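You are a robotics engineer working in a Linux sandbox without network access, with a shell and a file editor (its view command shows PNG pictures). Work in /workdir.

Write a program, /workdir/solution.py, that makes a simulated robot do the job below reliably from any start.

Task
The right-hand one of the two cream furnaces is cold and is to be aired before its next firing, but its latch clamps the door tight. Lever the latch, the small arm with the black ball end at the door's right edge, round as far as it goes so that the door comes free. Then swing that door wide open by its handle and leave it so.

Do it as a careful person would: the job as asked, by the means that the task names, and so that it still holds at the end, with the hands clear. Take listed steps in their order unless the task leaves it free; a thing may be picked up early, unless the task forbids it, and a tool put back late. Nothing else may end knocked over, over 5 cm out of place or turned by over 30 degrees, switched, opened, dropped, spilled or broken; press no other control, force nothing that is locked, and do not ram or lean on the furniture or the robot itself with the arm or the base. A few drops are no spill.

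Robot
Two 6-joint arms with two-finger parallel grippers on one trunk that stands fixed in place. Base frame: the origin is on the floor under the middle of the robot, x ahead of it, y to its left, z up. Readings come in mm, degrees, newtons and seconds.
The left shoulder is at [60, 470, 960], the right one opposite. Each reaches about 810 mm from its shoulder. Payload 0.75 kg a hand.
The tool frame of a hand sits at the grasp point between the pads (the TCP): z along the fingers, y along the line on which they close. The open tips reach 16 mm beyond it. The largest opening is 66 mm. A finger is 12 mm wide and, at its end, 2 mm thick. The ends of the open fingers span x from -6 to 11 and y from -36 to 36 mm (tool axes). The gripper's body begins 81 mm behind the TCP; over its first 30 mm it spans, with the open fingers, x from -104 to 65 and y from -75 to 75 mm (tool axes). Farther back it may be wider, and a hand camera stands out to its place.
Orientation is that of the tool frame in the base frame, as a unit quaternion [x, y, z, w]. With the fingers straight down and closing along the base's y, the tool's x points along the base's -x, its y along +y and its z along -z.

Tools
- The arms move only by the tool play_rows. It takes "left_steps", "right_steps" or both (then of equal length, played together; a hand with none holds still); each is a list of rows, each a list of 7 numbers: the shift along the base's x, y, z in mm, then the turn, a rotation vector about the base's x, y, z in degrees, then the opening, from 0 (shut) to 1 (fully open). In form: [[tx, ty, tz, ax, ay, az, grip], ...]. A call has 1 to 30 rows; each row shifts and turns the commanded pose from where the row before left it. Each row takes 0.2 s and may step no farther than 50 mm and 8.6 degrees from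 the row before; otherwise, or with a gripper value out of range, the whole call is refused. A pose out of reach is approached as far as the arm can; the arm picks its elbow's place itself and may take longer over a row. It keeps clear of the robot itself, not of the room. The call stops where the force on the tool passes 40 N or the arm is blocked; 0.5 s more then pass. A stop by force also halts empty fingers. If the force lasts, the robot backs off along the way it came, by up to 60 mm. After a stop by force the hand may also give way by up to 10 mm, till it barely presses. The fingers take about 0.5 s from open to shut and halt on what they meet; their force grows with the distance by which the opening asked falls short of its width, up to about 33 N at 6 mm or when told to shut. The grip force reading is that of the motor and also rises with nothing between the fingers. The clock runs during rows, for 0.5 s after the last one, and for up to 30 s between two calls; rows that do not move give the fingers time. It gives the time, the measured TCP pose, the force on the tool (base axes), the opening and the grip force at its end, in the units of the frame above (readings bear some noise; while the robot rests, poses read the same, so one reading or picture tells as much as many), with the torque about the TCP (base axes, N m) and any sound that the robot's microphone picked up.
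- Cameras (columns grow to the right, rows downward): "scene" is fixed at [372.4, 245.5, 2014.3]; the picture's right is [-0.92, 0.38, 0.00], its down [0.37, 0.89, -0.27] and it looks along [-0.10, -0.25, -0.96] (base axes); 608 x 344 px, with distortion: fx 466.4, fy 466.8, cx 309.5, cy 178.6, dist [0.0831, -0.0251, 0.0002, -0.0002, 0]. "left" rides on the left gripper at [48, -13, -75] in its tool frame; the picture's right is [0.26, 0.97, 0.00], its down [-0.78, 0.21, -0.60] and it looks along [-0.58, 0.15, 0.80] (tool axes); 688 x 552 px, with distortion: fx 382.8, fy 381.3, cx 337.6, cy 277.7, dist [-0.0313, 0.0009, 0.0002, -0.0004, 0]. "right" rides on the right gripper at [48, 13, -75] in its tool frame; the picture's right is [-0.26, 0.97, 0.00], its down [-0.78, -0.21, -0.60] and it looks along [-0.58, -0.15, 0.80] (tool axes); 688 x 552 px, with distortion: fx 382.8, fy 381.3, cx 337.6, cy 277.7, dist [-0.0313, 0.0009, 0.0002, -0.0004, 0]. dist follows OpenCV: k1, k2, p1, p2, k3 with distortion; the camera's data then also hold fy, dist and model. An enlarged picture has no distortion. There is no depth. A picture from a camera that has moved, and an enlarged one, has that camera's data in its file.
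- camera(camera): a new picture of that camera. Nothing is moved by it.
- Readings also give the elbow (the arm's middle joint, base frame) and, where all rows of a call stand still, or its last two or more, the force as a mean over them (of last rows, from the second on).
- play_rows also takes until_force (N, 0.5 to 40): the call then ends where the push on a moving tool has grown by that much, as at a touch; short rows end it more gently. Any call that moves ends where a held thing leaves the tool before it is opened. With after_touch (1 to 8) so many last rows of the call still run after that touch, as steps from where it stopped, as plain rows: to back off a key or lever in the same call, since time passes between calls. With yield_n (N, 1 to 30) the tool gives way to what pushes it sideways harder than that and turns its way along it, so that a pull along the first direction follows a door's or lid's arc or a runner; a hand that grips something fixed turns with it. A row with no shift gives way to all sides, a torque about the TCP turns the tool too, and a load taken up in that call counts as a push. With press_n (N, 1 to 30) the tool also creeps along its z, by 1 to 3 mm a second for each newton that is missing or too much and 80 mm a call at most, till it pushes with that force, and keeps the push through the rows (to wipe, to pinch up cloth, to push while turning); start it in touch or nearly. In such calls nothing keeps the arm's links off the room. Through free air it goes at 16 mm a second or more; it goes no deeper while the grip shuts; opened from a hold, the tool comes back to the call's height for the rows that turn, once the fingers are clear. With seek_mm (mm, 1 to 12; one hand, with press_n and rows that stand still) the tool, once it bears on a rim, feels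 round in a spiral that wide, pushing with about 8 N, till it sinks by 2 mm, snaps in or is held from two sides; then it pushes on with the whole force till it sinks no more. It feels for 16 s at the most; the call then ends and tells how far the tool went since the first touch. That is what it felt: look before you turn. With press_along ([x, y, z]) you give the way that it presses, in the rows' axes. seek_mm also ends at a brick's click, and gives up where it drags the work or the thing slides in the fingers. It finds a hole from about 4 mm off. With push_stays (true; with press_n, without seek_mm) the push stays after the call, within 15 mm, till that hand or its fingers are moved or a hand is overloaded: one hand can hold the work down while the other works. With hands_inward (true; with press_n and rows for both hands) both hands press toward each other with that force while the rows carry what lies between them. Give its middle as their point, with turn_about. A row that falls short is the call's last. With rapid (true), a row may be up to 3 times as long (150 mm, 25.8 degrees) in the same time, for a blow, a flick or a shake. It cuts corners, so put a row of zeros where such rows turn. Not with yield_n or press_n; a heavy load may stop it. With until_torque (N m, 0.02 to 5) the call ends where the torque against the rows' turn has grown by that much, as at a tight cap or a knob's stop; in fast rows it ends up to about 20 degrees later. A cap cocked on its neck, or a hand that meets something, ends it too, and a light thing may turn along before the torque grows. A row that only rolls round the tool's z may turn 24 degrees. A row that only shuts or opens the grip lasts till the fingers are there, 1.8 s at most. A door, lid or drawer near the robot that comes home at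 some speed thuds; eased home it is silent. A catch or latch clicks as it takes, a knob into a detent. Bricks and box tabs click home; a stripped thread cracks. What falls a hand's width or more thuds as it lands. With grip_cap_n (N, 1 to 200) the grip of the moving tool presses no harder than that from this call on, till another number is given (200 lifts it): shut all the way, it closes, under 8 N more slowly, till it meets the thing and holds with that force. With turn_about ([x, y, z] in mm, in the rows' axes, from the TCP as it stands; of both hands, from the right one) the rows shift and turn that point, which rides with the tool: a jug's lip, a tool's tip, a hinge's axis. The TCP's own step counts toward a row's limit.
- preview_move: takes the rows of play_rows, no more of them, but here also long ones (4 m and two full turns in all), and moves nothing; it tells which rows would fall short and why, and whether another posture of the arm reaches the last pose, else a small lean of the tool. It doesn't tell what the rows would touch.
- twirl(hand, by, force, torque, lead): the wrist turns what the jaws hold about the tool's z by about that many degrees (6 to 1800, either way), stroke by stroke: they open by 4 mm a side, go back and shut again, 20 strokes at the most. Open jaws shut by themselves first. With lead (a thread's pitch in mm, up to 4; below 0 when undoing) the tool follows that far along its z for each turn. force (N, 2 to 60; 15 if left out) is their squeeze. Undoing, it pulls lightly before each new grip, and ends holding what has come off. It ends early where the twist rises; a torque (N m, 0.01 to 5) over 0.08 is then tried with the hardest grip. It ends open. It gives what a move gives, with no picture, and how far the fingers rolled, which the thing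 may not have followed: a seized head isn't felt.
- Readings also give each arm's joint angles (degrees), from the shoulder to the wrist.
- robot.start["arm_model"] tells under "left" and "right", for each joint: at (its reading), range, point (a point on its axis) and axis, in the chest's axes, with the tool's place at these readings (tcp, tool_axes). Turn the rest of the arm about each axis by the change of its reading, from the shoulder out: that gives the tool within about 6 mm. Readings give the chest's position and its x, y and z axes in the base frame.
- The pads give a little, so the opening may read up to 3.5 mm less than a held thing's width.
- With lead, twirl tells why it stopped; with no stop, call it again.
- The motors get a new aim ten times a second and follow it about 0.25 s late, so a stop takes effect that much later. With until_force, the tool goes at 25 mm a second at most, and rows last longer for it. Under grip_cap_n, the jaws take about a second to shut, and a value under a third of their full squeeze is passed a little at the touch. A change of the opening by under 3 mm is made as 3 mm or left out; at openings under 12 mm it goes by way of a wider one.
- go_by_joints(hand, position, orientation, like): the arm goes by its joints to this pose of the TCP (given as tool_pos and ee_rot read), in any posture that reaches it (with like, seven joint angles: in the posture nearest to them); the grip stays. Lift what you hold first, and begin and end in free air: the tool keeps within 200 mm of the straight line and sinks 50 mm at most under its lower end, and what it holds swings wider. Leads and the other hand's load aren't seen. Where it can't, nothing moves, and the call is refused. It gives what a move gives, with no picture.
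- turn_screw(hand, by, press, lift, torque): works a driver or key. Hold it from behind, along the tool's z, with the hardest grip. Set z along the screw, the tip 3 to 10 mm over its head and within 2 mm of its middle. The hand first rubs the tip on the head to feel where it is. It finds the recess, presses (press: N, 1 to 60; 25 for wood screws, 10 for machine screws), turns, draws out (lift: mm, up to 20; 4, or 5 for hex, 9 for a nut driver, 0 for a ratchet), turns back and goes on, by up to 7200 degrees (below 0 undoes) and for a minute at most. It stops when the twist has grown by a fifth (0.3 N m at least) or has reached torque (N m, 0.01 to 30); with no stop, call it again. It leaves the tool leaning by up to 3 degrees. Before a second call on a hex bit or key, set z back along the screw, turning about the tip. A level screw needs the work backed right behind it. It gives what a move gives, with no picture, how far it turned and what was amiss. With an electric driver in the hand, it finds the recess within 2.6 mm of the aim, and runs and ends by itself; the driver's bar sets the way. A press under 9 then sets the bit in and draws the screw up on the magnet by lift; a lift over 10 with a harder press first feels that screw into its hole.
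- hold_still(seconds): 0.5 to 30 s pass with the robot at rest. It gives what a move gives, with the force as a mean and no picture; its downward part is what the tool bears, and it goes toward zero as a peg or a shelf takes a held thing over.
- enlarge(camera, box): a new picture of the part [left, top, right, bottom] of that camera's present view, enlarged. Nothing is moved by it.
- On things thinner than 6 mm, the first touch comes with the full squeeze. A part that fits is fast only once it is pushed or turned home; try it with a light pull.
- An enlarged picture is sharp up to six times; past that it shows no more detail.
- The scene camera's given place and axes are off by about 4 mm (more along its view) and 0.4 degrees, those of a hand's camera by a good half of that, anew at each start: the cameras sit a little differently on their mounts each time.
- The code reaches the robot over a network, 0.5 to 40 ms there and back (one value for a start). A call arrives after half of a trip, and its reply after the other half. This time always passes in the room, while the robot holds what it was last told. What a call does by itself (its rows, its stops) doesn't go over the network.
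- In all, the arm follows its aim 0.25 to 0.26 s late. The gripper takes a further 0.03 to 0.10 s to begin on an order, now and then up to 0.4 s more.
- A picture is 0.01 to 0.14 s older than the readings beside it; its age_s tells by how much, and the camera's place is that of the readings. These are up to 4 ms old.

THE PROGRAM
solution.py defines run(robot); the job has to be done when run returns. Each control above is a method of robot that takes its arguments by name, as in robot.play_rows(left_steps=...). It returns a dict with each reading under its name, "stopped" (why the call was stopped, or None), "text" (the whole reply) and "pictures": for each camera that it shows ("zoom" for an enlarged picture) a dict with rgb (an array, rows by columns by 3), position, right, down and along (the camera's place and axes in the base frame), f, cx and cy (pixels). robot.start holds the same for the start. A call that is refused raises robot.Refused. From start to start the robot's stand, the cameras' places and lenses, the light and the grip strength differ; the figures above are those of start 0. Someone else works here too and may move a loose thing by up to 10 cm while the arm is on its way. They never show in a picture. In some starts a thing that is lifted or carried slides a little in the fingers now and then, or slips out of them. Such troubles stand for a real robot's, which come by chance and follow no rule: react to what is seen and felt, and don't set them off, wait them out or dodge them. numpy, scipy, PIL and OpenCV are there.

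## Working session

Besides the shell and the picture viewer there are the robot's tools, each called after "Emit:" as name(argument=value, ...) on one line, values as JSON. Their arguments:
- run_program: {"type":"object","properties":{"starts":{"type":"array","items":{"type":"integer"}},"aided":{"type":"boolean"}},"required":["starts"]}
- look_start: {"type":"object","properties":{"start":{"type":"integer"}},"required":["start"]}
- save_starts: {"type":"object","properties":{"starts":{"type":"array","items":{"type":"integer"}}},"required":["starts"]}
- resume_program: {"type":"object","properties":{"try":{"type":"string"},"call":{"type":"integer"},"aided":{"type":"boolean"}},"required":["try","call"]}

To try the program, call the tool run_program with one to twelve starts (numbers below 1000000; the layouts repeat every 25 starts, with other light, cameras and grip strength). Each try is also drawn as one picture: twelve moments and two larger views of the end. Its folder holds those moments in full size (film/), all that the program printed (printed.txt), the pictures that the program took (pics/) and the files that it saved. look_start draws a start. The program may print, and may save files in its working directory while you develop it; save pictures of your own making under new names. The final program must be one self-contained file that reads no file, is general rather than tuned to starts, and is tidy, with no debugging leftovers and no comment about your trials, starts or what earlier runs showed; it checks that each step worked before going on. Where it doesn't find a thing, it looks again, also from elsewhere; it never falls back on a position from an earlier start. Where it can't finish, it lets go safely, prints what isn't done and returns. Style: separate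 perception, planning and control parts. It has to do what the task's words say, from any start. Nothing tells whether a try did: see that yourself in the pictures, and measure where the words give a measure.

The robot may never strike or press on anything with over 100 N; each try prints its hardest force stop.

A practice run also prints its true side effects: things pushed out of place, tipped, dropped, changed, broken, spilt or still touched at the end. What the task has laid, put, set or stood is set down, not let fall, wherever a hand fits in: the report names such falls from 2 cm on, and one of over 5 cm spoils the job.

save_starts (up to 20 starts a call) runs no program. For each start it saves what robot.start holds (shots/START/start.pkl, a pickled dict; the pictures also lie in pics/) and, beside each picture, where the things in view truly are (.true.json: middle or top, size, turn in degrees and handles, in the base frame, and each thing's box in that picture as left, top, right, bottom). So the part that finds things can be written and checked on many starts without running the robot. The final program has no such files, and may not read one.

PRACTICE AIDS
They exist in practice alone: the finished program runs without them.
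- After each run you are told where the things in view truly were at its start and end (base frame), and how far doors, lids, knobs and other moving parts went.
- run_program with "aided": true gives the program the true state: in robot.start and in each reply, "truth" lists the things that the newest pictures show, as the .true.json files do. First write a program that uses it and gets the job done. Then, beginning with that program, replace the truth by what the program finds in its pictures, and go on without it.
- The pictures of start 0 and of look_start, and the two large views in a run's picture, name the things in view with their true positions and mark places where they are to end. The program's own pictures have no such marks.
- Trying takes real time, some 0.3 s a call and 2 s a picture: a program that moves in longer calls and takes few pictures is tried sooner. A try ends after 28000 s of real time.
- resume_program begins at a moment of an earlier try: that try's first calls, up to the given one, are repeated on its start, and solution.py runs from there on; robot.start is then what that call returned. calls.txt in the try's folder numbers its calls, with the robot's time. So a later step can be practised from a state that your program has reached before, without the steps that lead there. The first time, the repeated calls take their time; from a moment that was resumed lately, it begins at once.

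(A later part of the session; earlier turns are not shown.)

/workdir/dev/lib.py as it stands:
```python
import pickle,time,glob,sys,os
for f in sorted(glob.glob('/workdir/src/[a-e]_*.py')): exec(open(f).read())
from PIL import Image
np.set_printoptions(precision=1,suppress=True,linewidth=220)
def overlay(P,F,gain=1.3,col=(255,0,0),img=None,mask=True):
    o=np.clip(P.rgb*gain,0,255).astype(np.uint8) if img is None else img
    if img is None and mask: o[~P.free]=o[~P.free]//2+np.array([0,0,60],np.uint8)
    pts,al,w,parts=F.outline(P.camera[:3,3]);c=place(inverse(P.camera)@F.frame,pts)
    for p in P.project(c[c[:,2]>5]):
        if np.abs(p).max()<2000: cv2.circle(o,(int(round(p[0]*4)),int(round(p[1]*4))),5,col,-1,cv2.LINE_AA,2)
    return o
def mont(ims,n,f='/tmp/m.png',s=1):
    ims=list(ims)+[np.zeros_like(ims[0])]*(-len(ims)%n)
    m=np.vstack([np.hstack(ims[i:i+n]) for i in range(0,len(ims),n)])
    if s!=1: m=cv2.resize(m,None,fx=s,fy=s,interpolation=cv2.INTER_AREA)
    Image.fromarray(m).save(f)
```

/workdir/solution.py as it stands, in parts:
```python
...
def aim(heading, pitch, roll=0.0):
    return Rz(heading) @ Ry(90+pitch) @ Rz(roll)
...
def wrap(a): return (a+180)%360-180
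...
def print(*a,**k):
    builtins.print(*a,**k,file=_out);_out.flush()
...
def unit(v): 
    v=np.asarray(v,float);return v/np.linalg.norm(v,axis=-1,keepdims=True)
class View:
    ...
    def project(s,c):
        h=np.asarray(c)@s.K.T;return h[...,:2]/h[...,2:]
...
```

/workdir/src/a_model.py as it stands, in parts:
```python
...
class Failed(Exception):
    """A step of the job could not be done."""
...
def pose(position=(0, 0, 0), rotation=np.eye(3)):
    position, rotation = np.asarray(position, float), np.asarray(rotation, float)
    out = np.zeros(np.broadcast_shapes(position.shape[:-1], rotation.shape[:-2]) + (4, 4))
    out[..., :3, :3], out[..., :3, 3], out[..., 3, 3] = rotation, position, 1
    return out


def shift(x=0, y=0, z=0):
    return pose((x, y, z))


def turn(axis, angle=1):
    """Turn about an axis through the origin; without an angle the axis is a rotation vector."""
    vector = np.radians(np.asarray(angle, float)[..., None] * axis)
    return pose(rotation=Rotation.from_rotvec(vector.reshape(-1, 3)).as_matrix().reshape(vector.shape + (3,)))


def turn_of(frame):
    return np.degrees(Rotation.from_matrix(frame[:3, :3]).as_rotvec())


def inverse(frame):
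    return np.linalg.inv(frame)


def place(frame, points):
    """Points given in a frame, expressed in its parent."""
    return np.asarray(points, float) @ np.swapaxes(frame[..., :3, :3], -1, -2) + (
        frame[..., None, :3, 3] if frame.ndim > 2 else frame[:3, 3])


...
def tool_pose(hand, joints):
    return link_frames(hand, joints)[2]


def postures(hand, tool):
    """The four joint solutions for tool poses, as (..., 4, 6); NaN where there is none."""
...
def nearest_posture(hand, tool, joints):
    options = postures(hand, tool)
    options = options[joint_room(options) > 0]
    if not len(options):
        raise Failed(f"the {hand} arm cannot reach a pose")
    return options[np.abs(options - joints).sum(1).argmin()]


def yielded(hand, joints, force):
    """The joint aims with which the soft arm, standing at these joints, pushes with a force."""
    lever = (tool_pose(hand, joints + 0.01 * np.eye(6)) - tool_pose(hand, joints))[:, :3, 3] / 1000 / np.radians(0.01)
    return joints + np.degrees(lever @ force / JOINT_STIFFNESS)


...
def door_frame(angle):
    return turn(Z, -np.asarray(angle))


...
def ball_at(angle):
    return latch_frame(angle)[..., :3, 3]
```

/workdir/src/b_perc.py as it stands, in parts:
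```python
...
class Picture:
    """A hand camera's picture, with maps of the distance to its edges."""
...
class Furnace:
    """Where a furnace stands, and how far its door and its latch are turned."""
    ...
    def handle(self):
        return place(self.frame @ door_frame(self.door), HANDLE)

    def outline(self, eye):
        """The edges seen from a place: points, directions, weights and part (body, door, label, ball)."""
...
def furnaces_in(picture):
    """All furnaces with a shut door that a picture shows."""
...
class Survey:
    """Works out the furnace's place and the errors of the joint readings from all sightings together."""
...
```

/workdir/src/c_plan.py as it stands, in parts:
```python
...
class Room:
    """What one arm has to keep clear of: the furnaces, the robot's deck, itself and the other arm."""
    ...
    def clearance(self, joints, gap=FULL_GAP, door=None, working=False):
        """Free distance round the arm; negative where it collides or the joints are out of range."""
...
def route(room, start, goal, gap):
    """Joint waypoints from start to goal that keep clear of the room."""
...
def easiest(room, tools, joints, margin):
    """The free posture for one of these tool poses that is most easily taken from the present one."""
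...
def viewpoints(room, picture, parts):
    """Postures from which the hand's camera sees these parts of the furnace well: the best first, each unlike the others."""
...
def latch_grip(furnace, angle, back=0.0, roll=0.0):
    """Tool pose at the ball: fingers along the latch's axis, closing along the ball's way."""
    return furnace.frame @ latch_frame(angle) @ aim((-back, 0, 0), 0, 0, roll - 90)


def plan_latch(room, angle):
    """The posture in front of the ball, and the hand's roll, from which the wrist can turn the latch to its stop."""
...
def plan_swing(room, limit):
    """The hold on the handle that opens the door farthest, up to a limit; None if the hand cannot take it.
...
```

```bash
cd /workdir/src && cat > d_ctl.py <<'E'


# ----------------------------------------------------------------------------- control

WEIGHT_AID = np.array([0, 0, 3.0])


class Arm:
    """Moves one arm. Its poses and joints are the readings as corrected by the survey."""

    def __init__(self, robot, hand, survey):
        self.robot, self.hand, self.survey = robot, hand, survey
        self.reading = robot.start
        self.command = self.read_tool
        self.opening = FULL_GAP

    @property
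    def read_tool(self):
        rotation = Rotation.from_quat(self.reading[self.hand + "_ee_rot"]).as_matrix()
        return pose(self.reading[self.hand + "_tool_pos"], rotation)

    @property
    def read_joints(self):
        return np.delete(self.reading[self.hand + "_joint angles"], 2)

    @property
    def joints(self):
        return self.read_joints + self.survey.offsets[self.hand]

    @property
    def tool(self):
        return tool_pose(self.hand, self.joints) @ inverse(tool_pose(self.hand, self.read_joints)) @ self.read_tool

    @property
    def gap(self):
        return self.reading[self.hand + "_finger_gap"]

    def picture(self):
        data = self.robot.camera(camera=self.hand)["pictures"][self.hand]
        return Picture(data, self.read_tool, self.tool, self.gap)

    def accept(self, reading, command):
        """Take in a reply; True unless the move was stopped."""
        self.reading = reading
        self.command = self.read_tool if reading["stopped"] else command
        return not reading["stopped"]

    def go(self, goal):
        """Go to a posture by the joints, in pieces short enough to stay on the straight line between them."""
        pieces = int(np.abs((goal - self.joints) * (1, 1, 1, 0.7, 0.7, 0.5)).max() / 35) + 1
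        for joints in np.linspace(self.joints, goal, pieces + 1)[1:] - self.survey.offsets[self.hand]:
            joints = np.clip(joints, JOINT_RANGE[:, 0] + 1, JOINT_RANGE[:, 1] - 1)
            tool = tool_pose(self.hand, joints)
            try:
                reading = self.robot.go_by_joints(
                    hand=self.hand, position=tool[:3, 3].tolist(), like=np.insert(joints, 2, 0).tolist(),
                    orientation=Rotation.from_matrix(tool[:3, :3]).as_quat().tolist())
            except self.robot.Refused as refusal:
                raise Failed(f"the {self.hand} arm refused a move: {refusal}")
            if not self.accept(reading, tool):
                raise Failed(f"the {self.hand} arm was stopped on its way")

    def play(self, command, row_length=10.0, rest=0):
        """Move the commanded pose along a straight line, then stand still for some rows."""
        move, twist = command[:3, 3] - self.command[:3, 3], turn_of(command @ inverse(self.command))
        count = min(int(max(np.linalg.norm(move) / row_length, np.linalg.norm(twist) / 6)) + 1, 30 - rest)
        grip = self.opening / FULL_GAP
        rows = [[*(move / count).tolist(), *(twist / count).tolist(), grip]] * count + [[0] * 6 + [grip]] * rest
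        return self.accept(self.robot.play_rows(**{self.hand + "_steps": rows}), command)

    def set_opening(self, gap):
        self.opening = gap
        self.play(self.command, rest=3)

    def nudge(self, target, gain=1.0):
        """Move the command by what the tool lacks of a target, which keeps the allowance for the arm's sag."""
        tool = self.tool
        rotation = turn(gain * turn_of(target @ inverse(tool))) @ self.command
        return self.play(pose(self.command[:3, 3] + gain * (target[:3, 3] - tool[:3, 3]), rotation[:3, :3]))

    def settle(self, target, tolerance=1.5):
        """Bring the tool to a nearby target; False if something is in the way."""
        for gain in (1, 0.8, 0.8, 0.8):
            if np.linalg.norm(target[:3, 3] - self.tool[:3, 3]) < tolerance:
                break
            if not self.nudge(target, gain):
                return False
        return True

    def push(self, target, force, row_length=10.0):
        """Head for a pose with the soft joints strained so that the hand pushes with a force there."""
        joints = yielded(self.hand, nearest_posture(self.hand, target, self.joints), force + WEIGHT_AID)
        return self.play(tool_pose(self.hand, joints - self.survey.offsets[self.hand]), row_length)

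    def stiffness(self, direction):
        """Newtons for each millimetre that the tool is held back along a direction."""
        give = tool_pose(self.hand, yielded(self.hand, self.joints, direction)) - tool_pose(self.hand, self.joints)
        return 1 / (give[:3, 3] @ direction)

    def let_go(self, gap, back):
        """Stop pushing, open the fingers and draw them straight back."""
        self.push(self.tool, np.zeros(3))
        held = self.tool
        self.set_opening(gap)
        for distance in (min(back, 25), back):
            self.nudge(held @ shift(z=-distance))


def lever_latch(arm, furnace):
    """With the ball in the fingers, turn the latch to its stop by wrist and arm together.

    The push along the ball's way grows while the latch lags behind the wrist and shrinks while it keeps up.
    """
    to_furnace = inverse(furnace.frame)
    taken = to_furnace @ arm.tool
    axis = taken[:3, 3] - (ball_at(furnace.latch) - LATCH_AXIS)
    angle, roll, force, stalls = furnace.latch, 0.0, 10.0, 0
    while stalls < (2 if angle > LATCH_TRAVEL - 25 else 6) and roll < LATCH_TRAVEL - furnace.latch + LATCH_SLIP:
        ahead = turn(X, angle + 7)[:3, :3]
        spot = axis + CRANK * ahead[:, 1]
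        spot[0] = place(to_furnace, arm.tool[:3, 3])[0]
        wrist = turn(X, min(roll + 12, angle - furnace.latch + LATCH_SLIP)) @ taken
        arm.push(furnace.frame @ pose(spot, wrist[:3, :3]), force * furnace.frame[:3, :3] @ ahead[:, 2], 20)
        if arm.gap < 22:
            return
        now = to_furnace @ arm.tool
        crank = now[:3, 3] - axis
        advance = wrap(np.degrees(np.arctan2(crank[2], crank[1])) - angle)
        angle, roll = angle + advance, roll + turn_of(now @ inverse(turn(X, roll) @ taken))[0]
        stalls = stalls + 1 if advance < 2 else 0
        force = np.clip(force + (3 if advance < 5 else -1.5 if advance > 8.5 else 0), 8, 28)


def swing_door(arm, furnace, swing):
    """With the handle in the fingers, lead the door along its arc; returns the angle reached.

    Each step starts from where the hand is, so no strain builds up against the hinge.
    """
    to_furnace = inverse(furnace.frame)
    taken = place(to_furnace, arm.tool[:3, 3])
    radius = np.linalg.norm(taken[:2])
    to_stop = swing.angles[-1] > DOOR_TRAVEL - 1
    end = swing.angles[-1] + (4 if to_stop else 0)
    angle, force, stalls = furnace.door, 3.0, 0
    while angle < end - 0.7 and stalls < (2 if angle > DOOR_TRAVEL - 5 else 7):
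        spot = place(to_furnace, arm.tool[:3, 3])
        spot[2] = taken[2]
        way = furnace.frame[:3, :3] @ unit(np.cross(spot, Z))
        stiffness = arm.stiffness(way)
        careful = stalls or angle < 3 or angle > DOOR_TRAVEL - 9
        step = min(np.clip(10 / stiffness, 4, 12) if careful else 24, np.radians(end - angle) * radius)
        ahead = np.degrees(step / radius)
        target = pose(place(furnace.frame @ door_frame(ahead), spot), swing.grip(furnace, angle + ahead)[:3, :3])
        arm.push(target, force * way, 8)
        if arm.gap < 3:
            break
        now = place(to_furnace, arm.tool[:3, 3])
        advance = np.degrees(np.arctan2(np.cross(now, spot)[2], now[:2] @ spot[:2]))
        angle += advance
        stalls = stalls + 1 if advance < 0.3 * ahead else 0
        force = np.clip(force + np.clip(0.6 * stiffness * np.radians(ahead - advance) * radius, -5, 4), 0, 28)
    return angle
E
cat > e_job.py <<'E'


# ----------------------------------------------------------------------------- the job

SEARCH_POSES = [[((190, -290, 1110), -45), ((190, -270, 1110), 0)],
                [((170, -340, 1130), -75), ((170, -380, 1080), -20), ((170, -150, 1080), -15)],
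                [((170, -10, 1110), 0)]]
HANDOVER = 28.0
LATCH_DONE = LATCH_TRAVEL - 6
WIDE_OPEN = 85.0


class Job:
    def __init__(self, robot):
        self.survey = Survey()
        self.left, self.right = (Arm(robot, hand, self.survey) for hand in ("left", "right"))
        self.furnace = None
        self.holding = None
        self.undone = ["the latch is not levered round", "the door is not swung wide open"]

    def room(self, arm):
        return Room(arm.hand, self.furnace, (self.right if arm is self.left else self.left).joints)

    def travel(self, arm, goal):
        for waypoint in route(self.room(arm), arm.joints, goal, max(arm.opening, arm.gap)):
            arm.go(waypoint)

    def rest(self, arm):
        self.travel(arm, REST)

    def note(self, arm, seen):
        """Add a sighting to the survey; returns it as seen with the arm's new corrections."""
        from_tool = inverse(arm.tool) @ seen.frame
        self.survey.add(arm.hand, arm.read_joints, from_tool)
        self.furnace = Furnace(self.survey.frame, seen.door, seen.latch)
        return Furnace(arm.tool @ from_tool, seen.door, seen.latch, seen.match)

    def look(self, arm, door_doubt=0.01, latch_doubt=0.01, guess=None):
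        """The furnace as this hand's camera sees it now, or None."""
        picture = arm.picture()
        place_doubt, turn_doubt = (5, 1.5) if self.survey.count(arm.hand) else (12, 3.5)
        for factor in (1, 2):
            doubt = factor * np.array([place_doubt] * 3 + [turn_doubt] * 3 + [door_doubt, latch_doubt])
            seen = fit_furnace(picture, guess or self.furnace, arm.tool[:3, 3], doubt, 700 * factor)
            if seen.match > GOOD_MATCH:
                return self.note(arm, seen) if seen.door < 1 else seen
        return None

    def look_around(self, arm, parts, wanted=1, **doubts):
        """Look from the best viewpoints until enough of them have shown the furnace; returns the last sighting."""
        for joints in viewpoints(self.room(arm), arm.picture(), parts)[:wanted + 3]:
            self.travel(arm, joints)
            seen = self.look(arm, **doubts)
            wanted -= seen is not None
            if not wanted:
                return seen
        raise Failed(f"the {arm.hand} camera does not make out the furnace")

    def find_furnace(self):
        """Draw both arms in, find the right-hand furnace, and survey it with both cameras."""
        for arm in (self.left, self.right):
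            arm.go(np.concatenate([arm.joints[:1], REST[1:5], arm.joints[5:]]))
            arm.go(REST)
        arm, found = self.right, []
        for group in SEARCH_POSES:
            for position, heading in group:
                self.travel(arm, easiest(self.room(arm), aim(position, heading, 20, -90), arm.joints, 20))
                found += [(furnace, arm.read_joints, arm.tool) for furnace in furnaces_in(arm.picture())]
            if found:
                break
        else:
            raise Failed("no furnace was found")
        rightmost = min(furnace.frame[1, 3] for furnace, _, _ in found)
        for furnace, joints, tool in found:
            if furnace.frame[1, 3] < rightmost + 200:
                self.survey.add("right", joints, inverse(tool) @ furnace.frame)
        self.furnace = Furnace(self.survey.frame)
        self.look_around(self.left, (0, 1, 2, 3), wanted=2)
        self.rest(self.left)

    def see_latch(self):
        """Measure the latch's angle from in front of its axis."""
        arm = self.right
        views = self.furnace.frame @ aim(LATCH_AXIS + (-STANDOFF - 30, 10, 0), 0, 5, -90)
        self.travel(arm, easiest(self.room(arm), views, arm.joints, 15))
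        return self.look(arm, latch_doubt=20) or self.look_around(arm, (1, 3), latch_doubt=30)

    def take_ball(self):
        """Centre the fingers on the ball by sight and shut them; returns the furnace as seen, or None on a miss."""
        arm = self.right
        standoff, roll = plan_latch(self.room(arm), self.furnace.latch)
        self.travel(arm, standoff)
        seen = self.look(arm) or self.furnace
        for back in (30, 0, 0, 0, 0, 0, 0):
            ball = find_ball(arm.picture(), seen.ball())
            if ball is not None:
                seen = Furnace(pose(ball - seen.ball()) @ seen.frame, seen.door, seen.latch)
            target = latch_grip(seen, seen.latch, back, roll)
            if not back and (np.abs(place(inverse(arm.tool), seen.ball())) < (1.5, 3, 3)).all():
                break
            arm.nudge(target, 0.9)
        self.holding = arm
        arm.set_opening(0)
        return seen if 27 < arm.gap < 38 else None

    def free_latch(self):
        for _ in range(5):
            seen = self.take_ball()
            if seen:
                self.furnace.latch = lever_latch(self.right, seen)
            self.release(FULL_GAP, STANDOFF)
            if self.see_latch().latch > LATCH_DONE:
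                return
        raise Failed("the latch does not go round to its stop")

    def take_handle(self, arm, swing):
        """Bring the fingers round the handle by sight and shut them; returns the furnace as seen, or None on a miss."""
        arm.set_opening(FULL_GAP)
        self.travel(arm, swing.standoff)
        door_doubt = 2 if self.furnace.door else 0.01
        seen = self.look(arm, door_doubt)
        if seen:
            arm.settle(swing.grip(seen, seen.door, 35), 3)
            seen = self.look(arm, door_doubt / 2, guess=seen)
        if not seen:
            return None
        self.holding = arm
        arm.set_opening(HANDLE_GAP)
        arm.settle(swing.grip(seen, seen.door, 25), 2)
        arm.settle(swing.grip(seen, seen.door), 2)
        arm.set_opening(0)
        return seen if 4 < arm.gap < 16 else None

    def pull_door(self, arm, swing):
        seen = self.take_handle(arm, swing)
        if seen:
            self.furnace.door = swing_door(arm, seen, swing)
        self.release(RELEASE_GAP, BACK_OFF)
        self.rest(arm)
        arm.set_opening(FULL_GAP)

    def open_door(self):
        """The right hand pulls the door ajar until the left one can take it; the left one swings it wide."""
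        for _ in range(6):
            swing = plan_swing(self.room(self.left), DOOR_TRAVEL) if self.furnace.door > HANDOVER / 2 else None
            if self.furnace.door > WIDE_OPEN and (swing is None or swing.angles[-1] < self.furnace.door + 6):
                return
            arm = self.left if swing else self.right
            swing = swing or plan_swing(self.room(arm), self.furnace.door + HANDOVER)
            if swing is None:
                raise Failed("the handle is out of reach")
            self.pull_door(arm, swing)
            if arm is self.left:
                self.furnace.door = self.look_around(self.right, (1, 2), door_doubt=4).door
                self.rest(self.right)
        if self.furnace.door < WIDE_OPEN:
            raise Failed("the door does not come wide open")

    def release(self, gap, back):
        arm, self.holding = self.holding, None
        if arm:
            arm.let_go(gap, back)

    def give_up(self):
        """Let go and draw the arms in, as far as that is safe."""
        try:
            self.release(min(self.holding.gap + 14, FULL_GAP) if self.holding else FULL_GAP, BACK_OFF)
            self.rest(self.right)
            self.rest(self.left)
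        except Failed as failure:
            print(f"The arms stay where they are: {failure}.")

    def do(self):
        self.find_furnace()
        self.free_latch()
        self.undone.pop(0)
        self.open_door()
        self.undone.pop(0)


def run(robot):
    job = Job(robot)
    try:
        job.do()
        print(f"Done: the latch is at {job.furnace.latch:.0f} degrees and the door stands open at {job.furnace.door:.0f}.")
    except (Failed, robot.Refused) as failure:
        job.give_up()
        print(f"Not done, because {failure}: {' and '.join(job.undone)}.")
E
python3 - <<'E'
s=open('/workdir/src/d_ctl.py').read()
s=s.replace('''        if arm.gap < 22:
            return
''','''        if arm.gap < 22:
            break
''').replace('''-1.5 if advance > 8.5 else 0), 8, 28)
''','''-1.5 if advance > 8.5 else 0), 8, 28)
    return angle
''').replace("by wrist and arm together.","by wrist and arm together; returns the angle felt.")
open('/workdir/src/d_ctl.py','w').write(s)
E
cat > /workdir/dev/hooks.py <<'E'


# ---- development hooks
import pickle as _pk, time as _tm
np.set_printoptions(precision=1,suppress=True,linewidth=250)
_out=open('out.txt','w');_S=dict(n=0,tag='')
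def dbg(*a): print(*a,file=_out);_out.flush()
def _truth(r):
    T={t['name']:t for t in r.get('truth',[])}
    return 'L',T.get('right furnace latch',{}).get('now'),'D',T.get('right furnace door',{}).get('now')
_acc=Arm.accept
def _accept(s,r,c):
    ok=_acc(s,r,c);h=s.hand
    dbg(' ',h[0],_S['tag'],'t',r['clock'],'p',s.tool[:3,3],'lag',c[:3,3]-s.read_tool[:3,3],'F',r[h+'_contact_force'],'gap',s.gap,'q',s.read_joints.round(),*_truth(r),'STOP '+r['stopped'][:150] if r['stopped'] else '');_S['tag']=''
    if 'short' in r['text']: dbg('     TEXT',[l for l in r['text'].split('\n') if 'short' in l][:2])
    return ok
Arm.accept=_accept
_push=Arm.push
def _p(s,t,f,*a):
    _S['tag']='push%.1f'%np.linalg.norm(f);return _push(s,t,f,*a)
Arm.push=_p
_fit=fit_furnace
def fit_furnace(P,guess,pivot,doubt,*a,**k):
    F=_fit(P,guess,pivot,doubt,*a,**k)
    if F.match>0.55 or doubt[0]!=12 or doubt[5]!=6:
        _S['n']+=1;n=_S['n']
        dbg('FIT',n,'match %.2f door %.1f latch %.1f'%(F.match,F.door,F.latch),'guess %.1f %.1f'%(guess.door,guess.latch),'dhandle',F.handle()-guess.handle(),'drot',turn_of(F.frame@inverse(guess.frame)),'at',F.frame[:3,3])
        o=np.clip(P.rgb*1.3,0,255).astype(np.uint8);pts=F.outline(P.camera[:3,3])[0];c=place(inverse(P.camera)@F.frame,pts)
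        for p in P.project(c[c[:,2]>5]):
            if np.abs(p).max()<2000: cv2.circle(o,(int(round(p[0]*4)),int(round(p[1]*4))),5,(255,0,0),-1,cv2.LINE_AA,2)
        cv2.putText(o,'%d m%.2f d%.1f l%.1f'%(n,F.match,F.door,F.latch),(10,540),0,.8,(0,255,0),2);cv2.imwrite('fit%02d.jpg'%n,o[...,::-1])
        m=P.maps;P.maps=None;g=P.grey;P.grey=None;_pk.dump((P.__dict__,guess.__dict__,pivot,doubt,F.__dict__),open('fit%02d.pkl'%n,'wb'));P.maps=m;P.grey=g
    return F
_fb=find_ball
def find_ball(P,g):
    b=_fb(P,g);dbg('BALL',None if b is None else place(inverse(P.tool),b),'moved',None if b is None else b-g);return b
def _wrap(cls,name):
    f=getattr(cls,name)
    def g(s,*a,**k):
        dbg('>>',name,*[x.hand if isinstance(x,Arm) else (x.angles[[0,-1]],x.pitch,x.roll,np.array(x.slants)[[0,-1]]) if isinstance(x,Swing) else x for x in a])
        r=f(s,*a,**k)
        if name in('find_furnace','free_latch','pull_door'): dbg('<<',name,s.furnace.frame[:3,3],turn_of(s.furnace.frame),s.furnace.door,s.furnace.latch,s.survey.offsets)
        return r
    setattr(cls,name,g)
for _n in ('find_furnace','free_latch','take_ball','see_latch','take_handle','pull_door','release','rest','look_around','give_up'): _wrap(Job,_n)
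E
cat > /workdir/build.sh <<'E'
#!/bin/bash
cd /workdir; cat src/[a-e]_*.py > solution.py
for f in "$@"; do cat dev/$f.py >> solution.py; done
python3 -m py_compile solution.py && echo built
E
chmod +x /workdir/build.sh; /workdir/build.sh hooks
```

```text
built
```

Emit:
run_program(starts=[3], aided=true)

```text
start 3: the program ran to its end; ended at 9 s after 8 calls; force stops 0; side effects: furnace2 latch was not taken as far as it goes; furnace2 door was not taken as far as it goes; picture: runs/011_start3/film.png
truly, at the start (base frame, mm): right furnace latch middle [552.0, -131.0, 1066.0], turned to -0.0 degrees (shut 0.0, open 120.0); right furnace door middle [596.0, 58.0, 1073.0], turned to 0.0 degrees (shut 0.0, open 110.0); left furnace latch middle [552.0, 403.0, 1066.0], turned to -0.0 degrees (shut 0.0, open 120.0); left furnace door middle [596.0, 592.0, 1073.0], turned to 0.0 degrees (shut 0.0, open 110.0); left furnace controller heat dial middle [674.0, 549.0, 1366.0], turned to 0.0 degrees (shut 0.0, open 120.0); left furnace controller power switch middle [683.0, 449.0, 1367.0], turned to 24.0 degrees (shut 0.0, open 24.0)
truly, at the end (base frame, mm): right furnace latch middle [552.0, -131.0, 1066.0], turned to -0.0 degrees (shut 0.0, open 120.0); right furnace door middle [596.0, 58.0, 1073.0], turned to 0.0 degrees (shut 0.0, open 110.0)
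truly, parts that move: right furnace latch turns from 0 (shut) to 120 (open) degrees: -0 at the start, -0 to -0 on the way, -0 at the end; right furnace door turns from 0 (shut) to 110 (open) degrees: 0 at the start, 0 to 0 on the way, 0 at the end; left furnace latch turns from 0 (shut) to 120 (open) degrees: -0 at the start, -0 to -0 on the way, -0 at the end; left furnace door turns from 0 (shut) to 110 (open) degrees: 0 at the start, 0 to 0 on the way, 0 at the end; left furnace controller heat dial turns from 0 (shut) to 120 (open) degrees: 0 at the start, 0 to 0 on the way, 0 at the end; left furnace controller power switch turns from 0 (shut) to 24 (open) degrees: 24 at the start, 24 to 24 on the way, 24 at the end
Not done, because the right arm finds no free posture: the latch is not levered round and the door is not swung wide open.
```

```bash
cd /workdir && cat runs/011_start3/out.txt | cut -c1-200; cat > /tmp/t5.py <<'E'
exec(open('/workdir/dev/lib.py').read())
R=Room('right',None,REST)
for g in SEARCH_POSES:
  for p,h in g:
    q=postures('right',aim(p,h,20,-90));print(p,h,q.round(),R.clearance(q))
E
python3 /tmp/t5.py
```

```text
>> find_furnace
  l  t 1.4 p [ 178.2  469.8 1132.7] lag [-1.6  0.4 -0.7] F [3.9, 2.3, 11.5] gap 66.0 q [  0. -44. 112.  -0. 110.   0.] L -0.0 D 0.0 
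  l  t 2.6 p [ 164.   523.3 1131.8] lag [0.2 0.8 0.5] F [0.6, -1.9, 3.3] gap 66.0 q [-27. -45. 112.  -0. 110.   0.] L -0.0 D 0.0 
  l  t 3.9 p [ 126.6  564.7 1132.1] lag [ 0.3  0.8 -0.1] F [0.8, 0.2, 4.1] gap 66.0 q [-54. -45. 112.  -0. 110.   0.] L -0.0 D 0.0 
  r  t 5.0 p [ 188.7 -614.1 1173.3] lag [-2.6  2.5  2.3] F [7.1, -5.3, 11.5] gap 66.0 q [-48. -26.  93.   0. 114. -48.] L -0.0 D 0.0 
  r  t 6.1 p [ 138.5 -557.9 1132. ] lag [-0.9  0.9  0. ] F [2.6, -5.9, 9.9] gap 66.0 q [-48. -44. 112.   0. 110. -48.] L -0.0 D 0.0 
  r  t 7.4 p [ 128.2 -566.6 1131.2] lag [-1.3  1.1  0.8] F [4.8, -3.4, 9.1] gap 66.0 q [-55. -44. 112.   0. 110.  -0.] L -0.0 D 0.0 
>> give_up
>> release 66.0 45.0
>> rest right
  r  t 8.1 p [ 128.1 -566.6 1131.2] lag [-1.2  1.1  0.8] F [3.4, -5.4, 8.2] gap 66.0 q [-55. -44. 112.  -0. 110.   0.] L -0.0 D 0.0 
>> rest left
  l  t 8.8 p [ 126.2  565.  1132.1] lag [ 0.7  0.5 -0.1] F [1.3, -2.4, 3.3] gap 66.0 q [-55. -45. 112.  -0. 110.   0.] L -0.0 D 0.0 
(190, -290, 1110) -45 [[  90.   -6.  113.  -52.  123.   37.]
 [  90.   -6.  113.  128. -123. -143.]
 [ -90. -117.  113.   45.  112.  -87.]
 [ -90. -117.  113. -135. -112.   93.]] [-1000. -1000. -1000. -1000.]
(190, -270, 1110) 0 [[ 106.  -27.  132.  -66.   99.   20.]
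 [ 106.  -27.  132.  114.  -99. -160.]
 [ -74. -114.  132.   69.  104. -107.]
 [ -74. -114.  132. -111. -104.   73.]] [   93.    93. -1000. -1000.]
(170, -340, 1130) -75 [[  79.   -7.  109.  -39.  138.   50.]
 [  79.   -7.  109.  141. -138. -130.]
 [-101. -113.  109.   27.  113.  -88.]
 [-101. -113.  109. -153. -113.   92.]] [-1000. -1000. -1000. -1000.]
(170, -380, 1080) -20 [[ 113.  -34.  142.  -52.  120.   37.]
 [ 113.  -34.  142.  128. -120. -143.]
 [ -67. -117.  142.   43.   92. -108.]
 [ -67. -117.  142. -137.  -92.   72.]] [   86.1 -1000.  -1000.  -1000. ]
(170, -150, 1080) -15 [[ 101.    7.  103.  -61.  106.   29.]
 [ 101.    7.  103.  119. -106. -151.]
 [ -79. -120.  103.   71.  116.  -73.]
 [ -79. -120.  103. -109. -116.  107.]] [  114.3 -1000.  -1000.  -1000. ]
(170, -10, 1110) 0 [[ 100.   22.   75.  -69.   97.   10.]
 [ 100.   22.   75.  111.  -97. -170.]
 [ -80. -108.   75.   93.  112.  -55.]
 [ -80. -108.   75.  -87. -112.  125.]] [  113.   113. -1000. -1000.]
```

```bash
cd /workdir && python3 - <<'E'
s=open('src/e_job.py').read()
a=s.index("SEARCH_POSES");b=s.index("HANDOVER =")
s=s[:a]+'''SEARCH_POSES = [[((240, -330, 1110), -35), ((190, -270, 1110), 0)],
                [((250, -560, 1130), -45), ((220, -420, 1080), -10), ((190, -150, 1080), -10)],
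                [((170, -10, 1110), 0)]]
'''+s[b:]
open('src/e_job.py','w').write(s)
E
python3 /tmp/t5.py | grep -v '^ ' | cut -c1-100;python3 /tmp/t5.py | grep ']]'; ./build.sh hooks
```

```text
(240, -330, 1110) -35 [[  84.  -18.  125.  -61.  110.   27.]
(190, -270, 1110) 0 [[ 106.  -27.  132.  -66.   99.   20.]
(250, -560, 1130) -45 [[  37.  -59.  143.  -69.   84.   -9.]
(220, -420, 1080) -10 [[ 107.  -55.  151.  -65.  113.   16.]
(190, -150, 1080) -10 [[  99.    3.  108.  -64.   99.   27.]
(170, -10, 1110) 0 [[ 100.   22.   75.  -69.   97.   10.]
 [ -96. -116.  125. -121. -105.   82.]] [   48.2 -1000.  -1000.  -1000. ]
 [ -74. -114.  132. -111. -104.   73.]] [   93.    93. -1000. -1000.]
 [-143.  -92.  143. -101. -109.   36.]] [   40.9 -1000.    -41.1 -1000. ]
 [ -73. -104.  151. -123.  -86.   49.]] [   63.7 -1000.  -1000.  -1000. ]
 [ -81. -121.  108. -104. -114.  104.]] [   93.7    93.7 -1000.  -1000. ]
 [ -80. -108.   75.  -87. -112.  125.]] [  113.   113. -1000. -1000.]
built
```

Emit:
run_program(starts=[3], aided=true)

```text
start 3: the program ran to its end; ended at 227 s after 174 calls; force stops 6, the hardest at 40 N; side effects: none; picture: runs/012_start3/film.png
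truly, at the start (base frame, mm): right furnace latch middle [552.0, -131.0, 1066.0], turned to -0.0 degrees (shut 0.0, open 120.0); right furnace door middle [596.0, 58.0, 1073.0], turned to 0.0 degrees (shut 0.0, open 110.0); left furnace latch middle [552.0, 403.0, 1066.0], turned to -0.0 degrees (shut 0.0, open 120.0); left furnace door middle [596.0, 592.0, 1073.0], turned to 0.0 degrees (shut 0.0, open 110.0); left furnace controller heat dial middle [674.0, 549.0, 1366.0], turned to 0.0 degrees (shut 0.0, open 120.0); left furnace controller power switch middle [683.0, 449.0, 1367.0], turned to 24.0 degrees (shut 0.0, open 24.0)
truly, at the end (base frame, mm): right furnace latch middle [552.0, -164.0, 1085.0], turned to 120.0 degrees (shut 0.0, open 120.0); right furnace door middle [420.0, 309.0, 1073.0], turned to 110.0 degrees (shut 0.0, open 110.0)
truly, parts that move: right furnace latch turns from 0 (shut) to 120 (open) degrees: -0 at the start, -0 to 120 on the way, 120 at the end; right furnace door turns from 0 (shut) to 110 (open) degrees: 0 at the start, 0 to 110 on the way, 110 at the end; left furnace latch turns from 0 (shut) to 120 (open) degrees: -0 at the start, -0 to -0 on the way, -0 at the end; left furnace door turns from 0 (shut) to 110 (open) degrees: 0 at the start, 0 to 0 on the way, 0 at the end; left furnace controller heat dial turns from 0 (shut) to 120 (open) degrees: 0 at the start, 0 to 0 on the way, 0 at the end; left furnace controller power switch turns from 0 (shut) to 24 (open) degrees: 24 at the start, 24 to 24 on the way, 24 at the end; right furnace controller start key slides from 0 (shut) to 3 (open) mm: -0 at the start, -0 to -0 on the way, -0 at the end; right furnace controller stop key slides from 0 (shut)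 to 3 (open) mm: -0 at the start, -0 to -0 on the way, -0 at the end
Done: the latch is at 121 degrees and the door stands open at 109.
```

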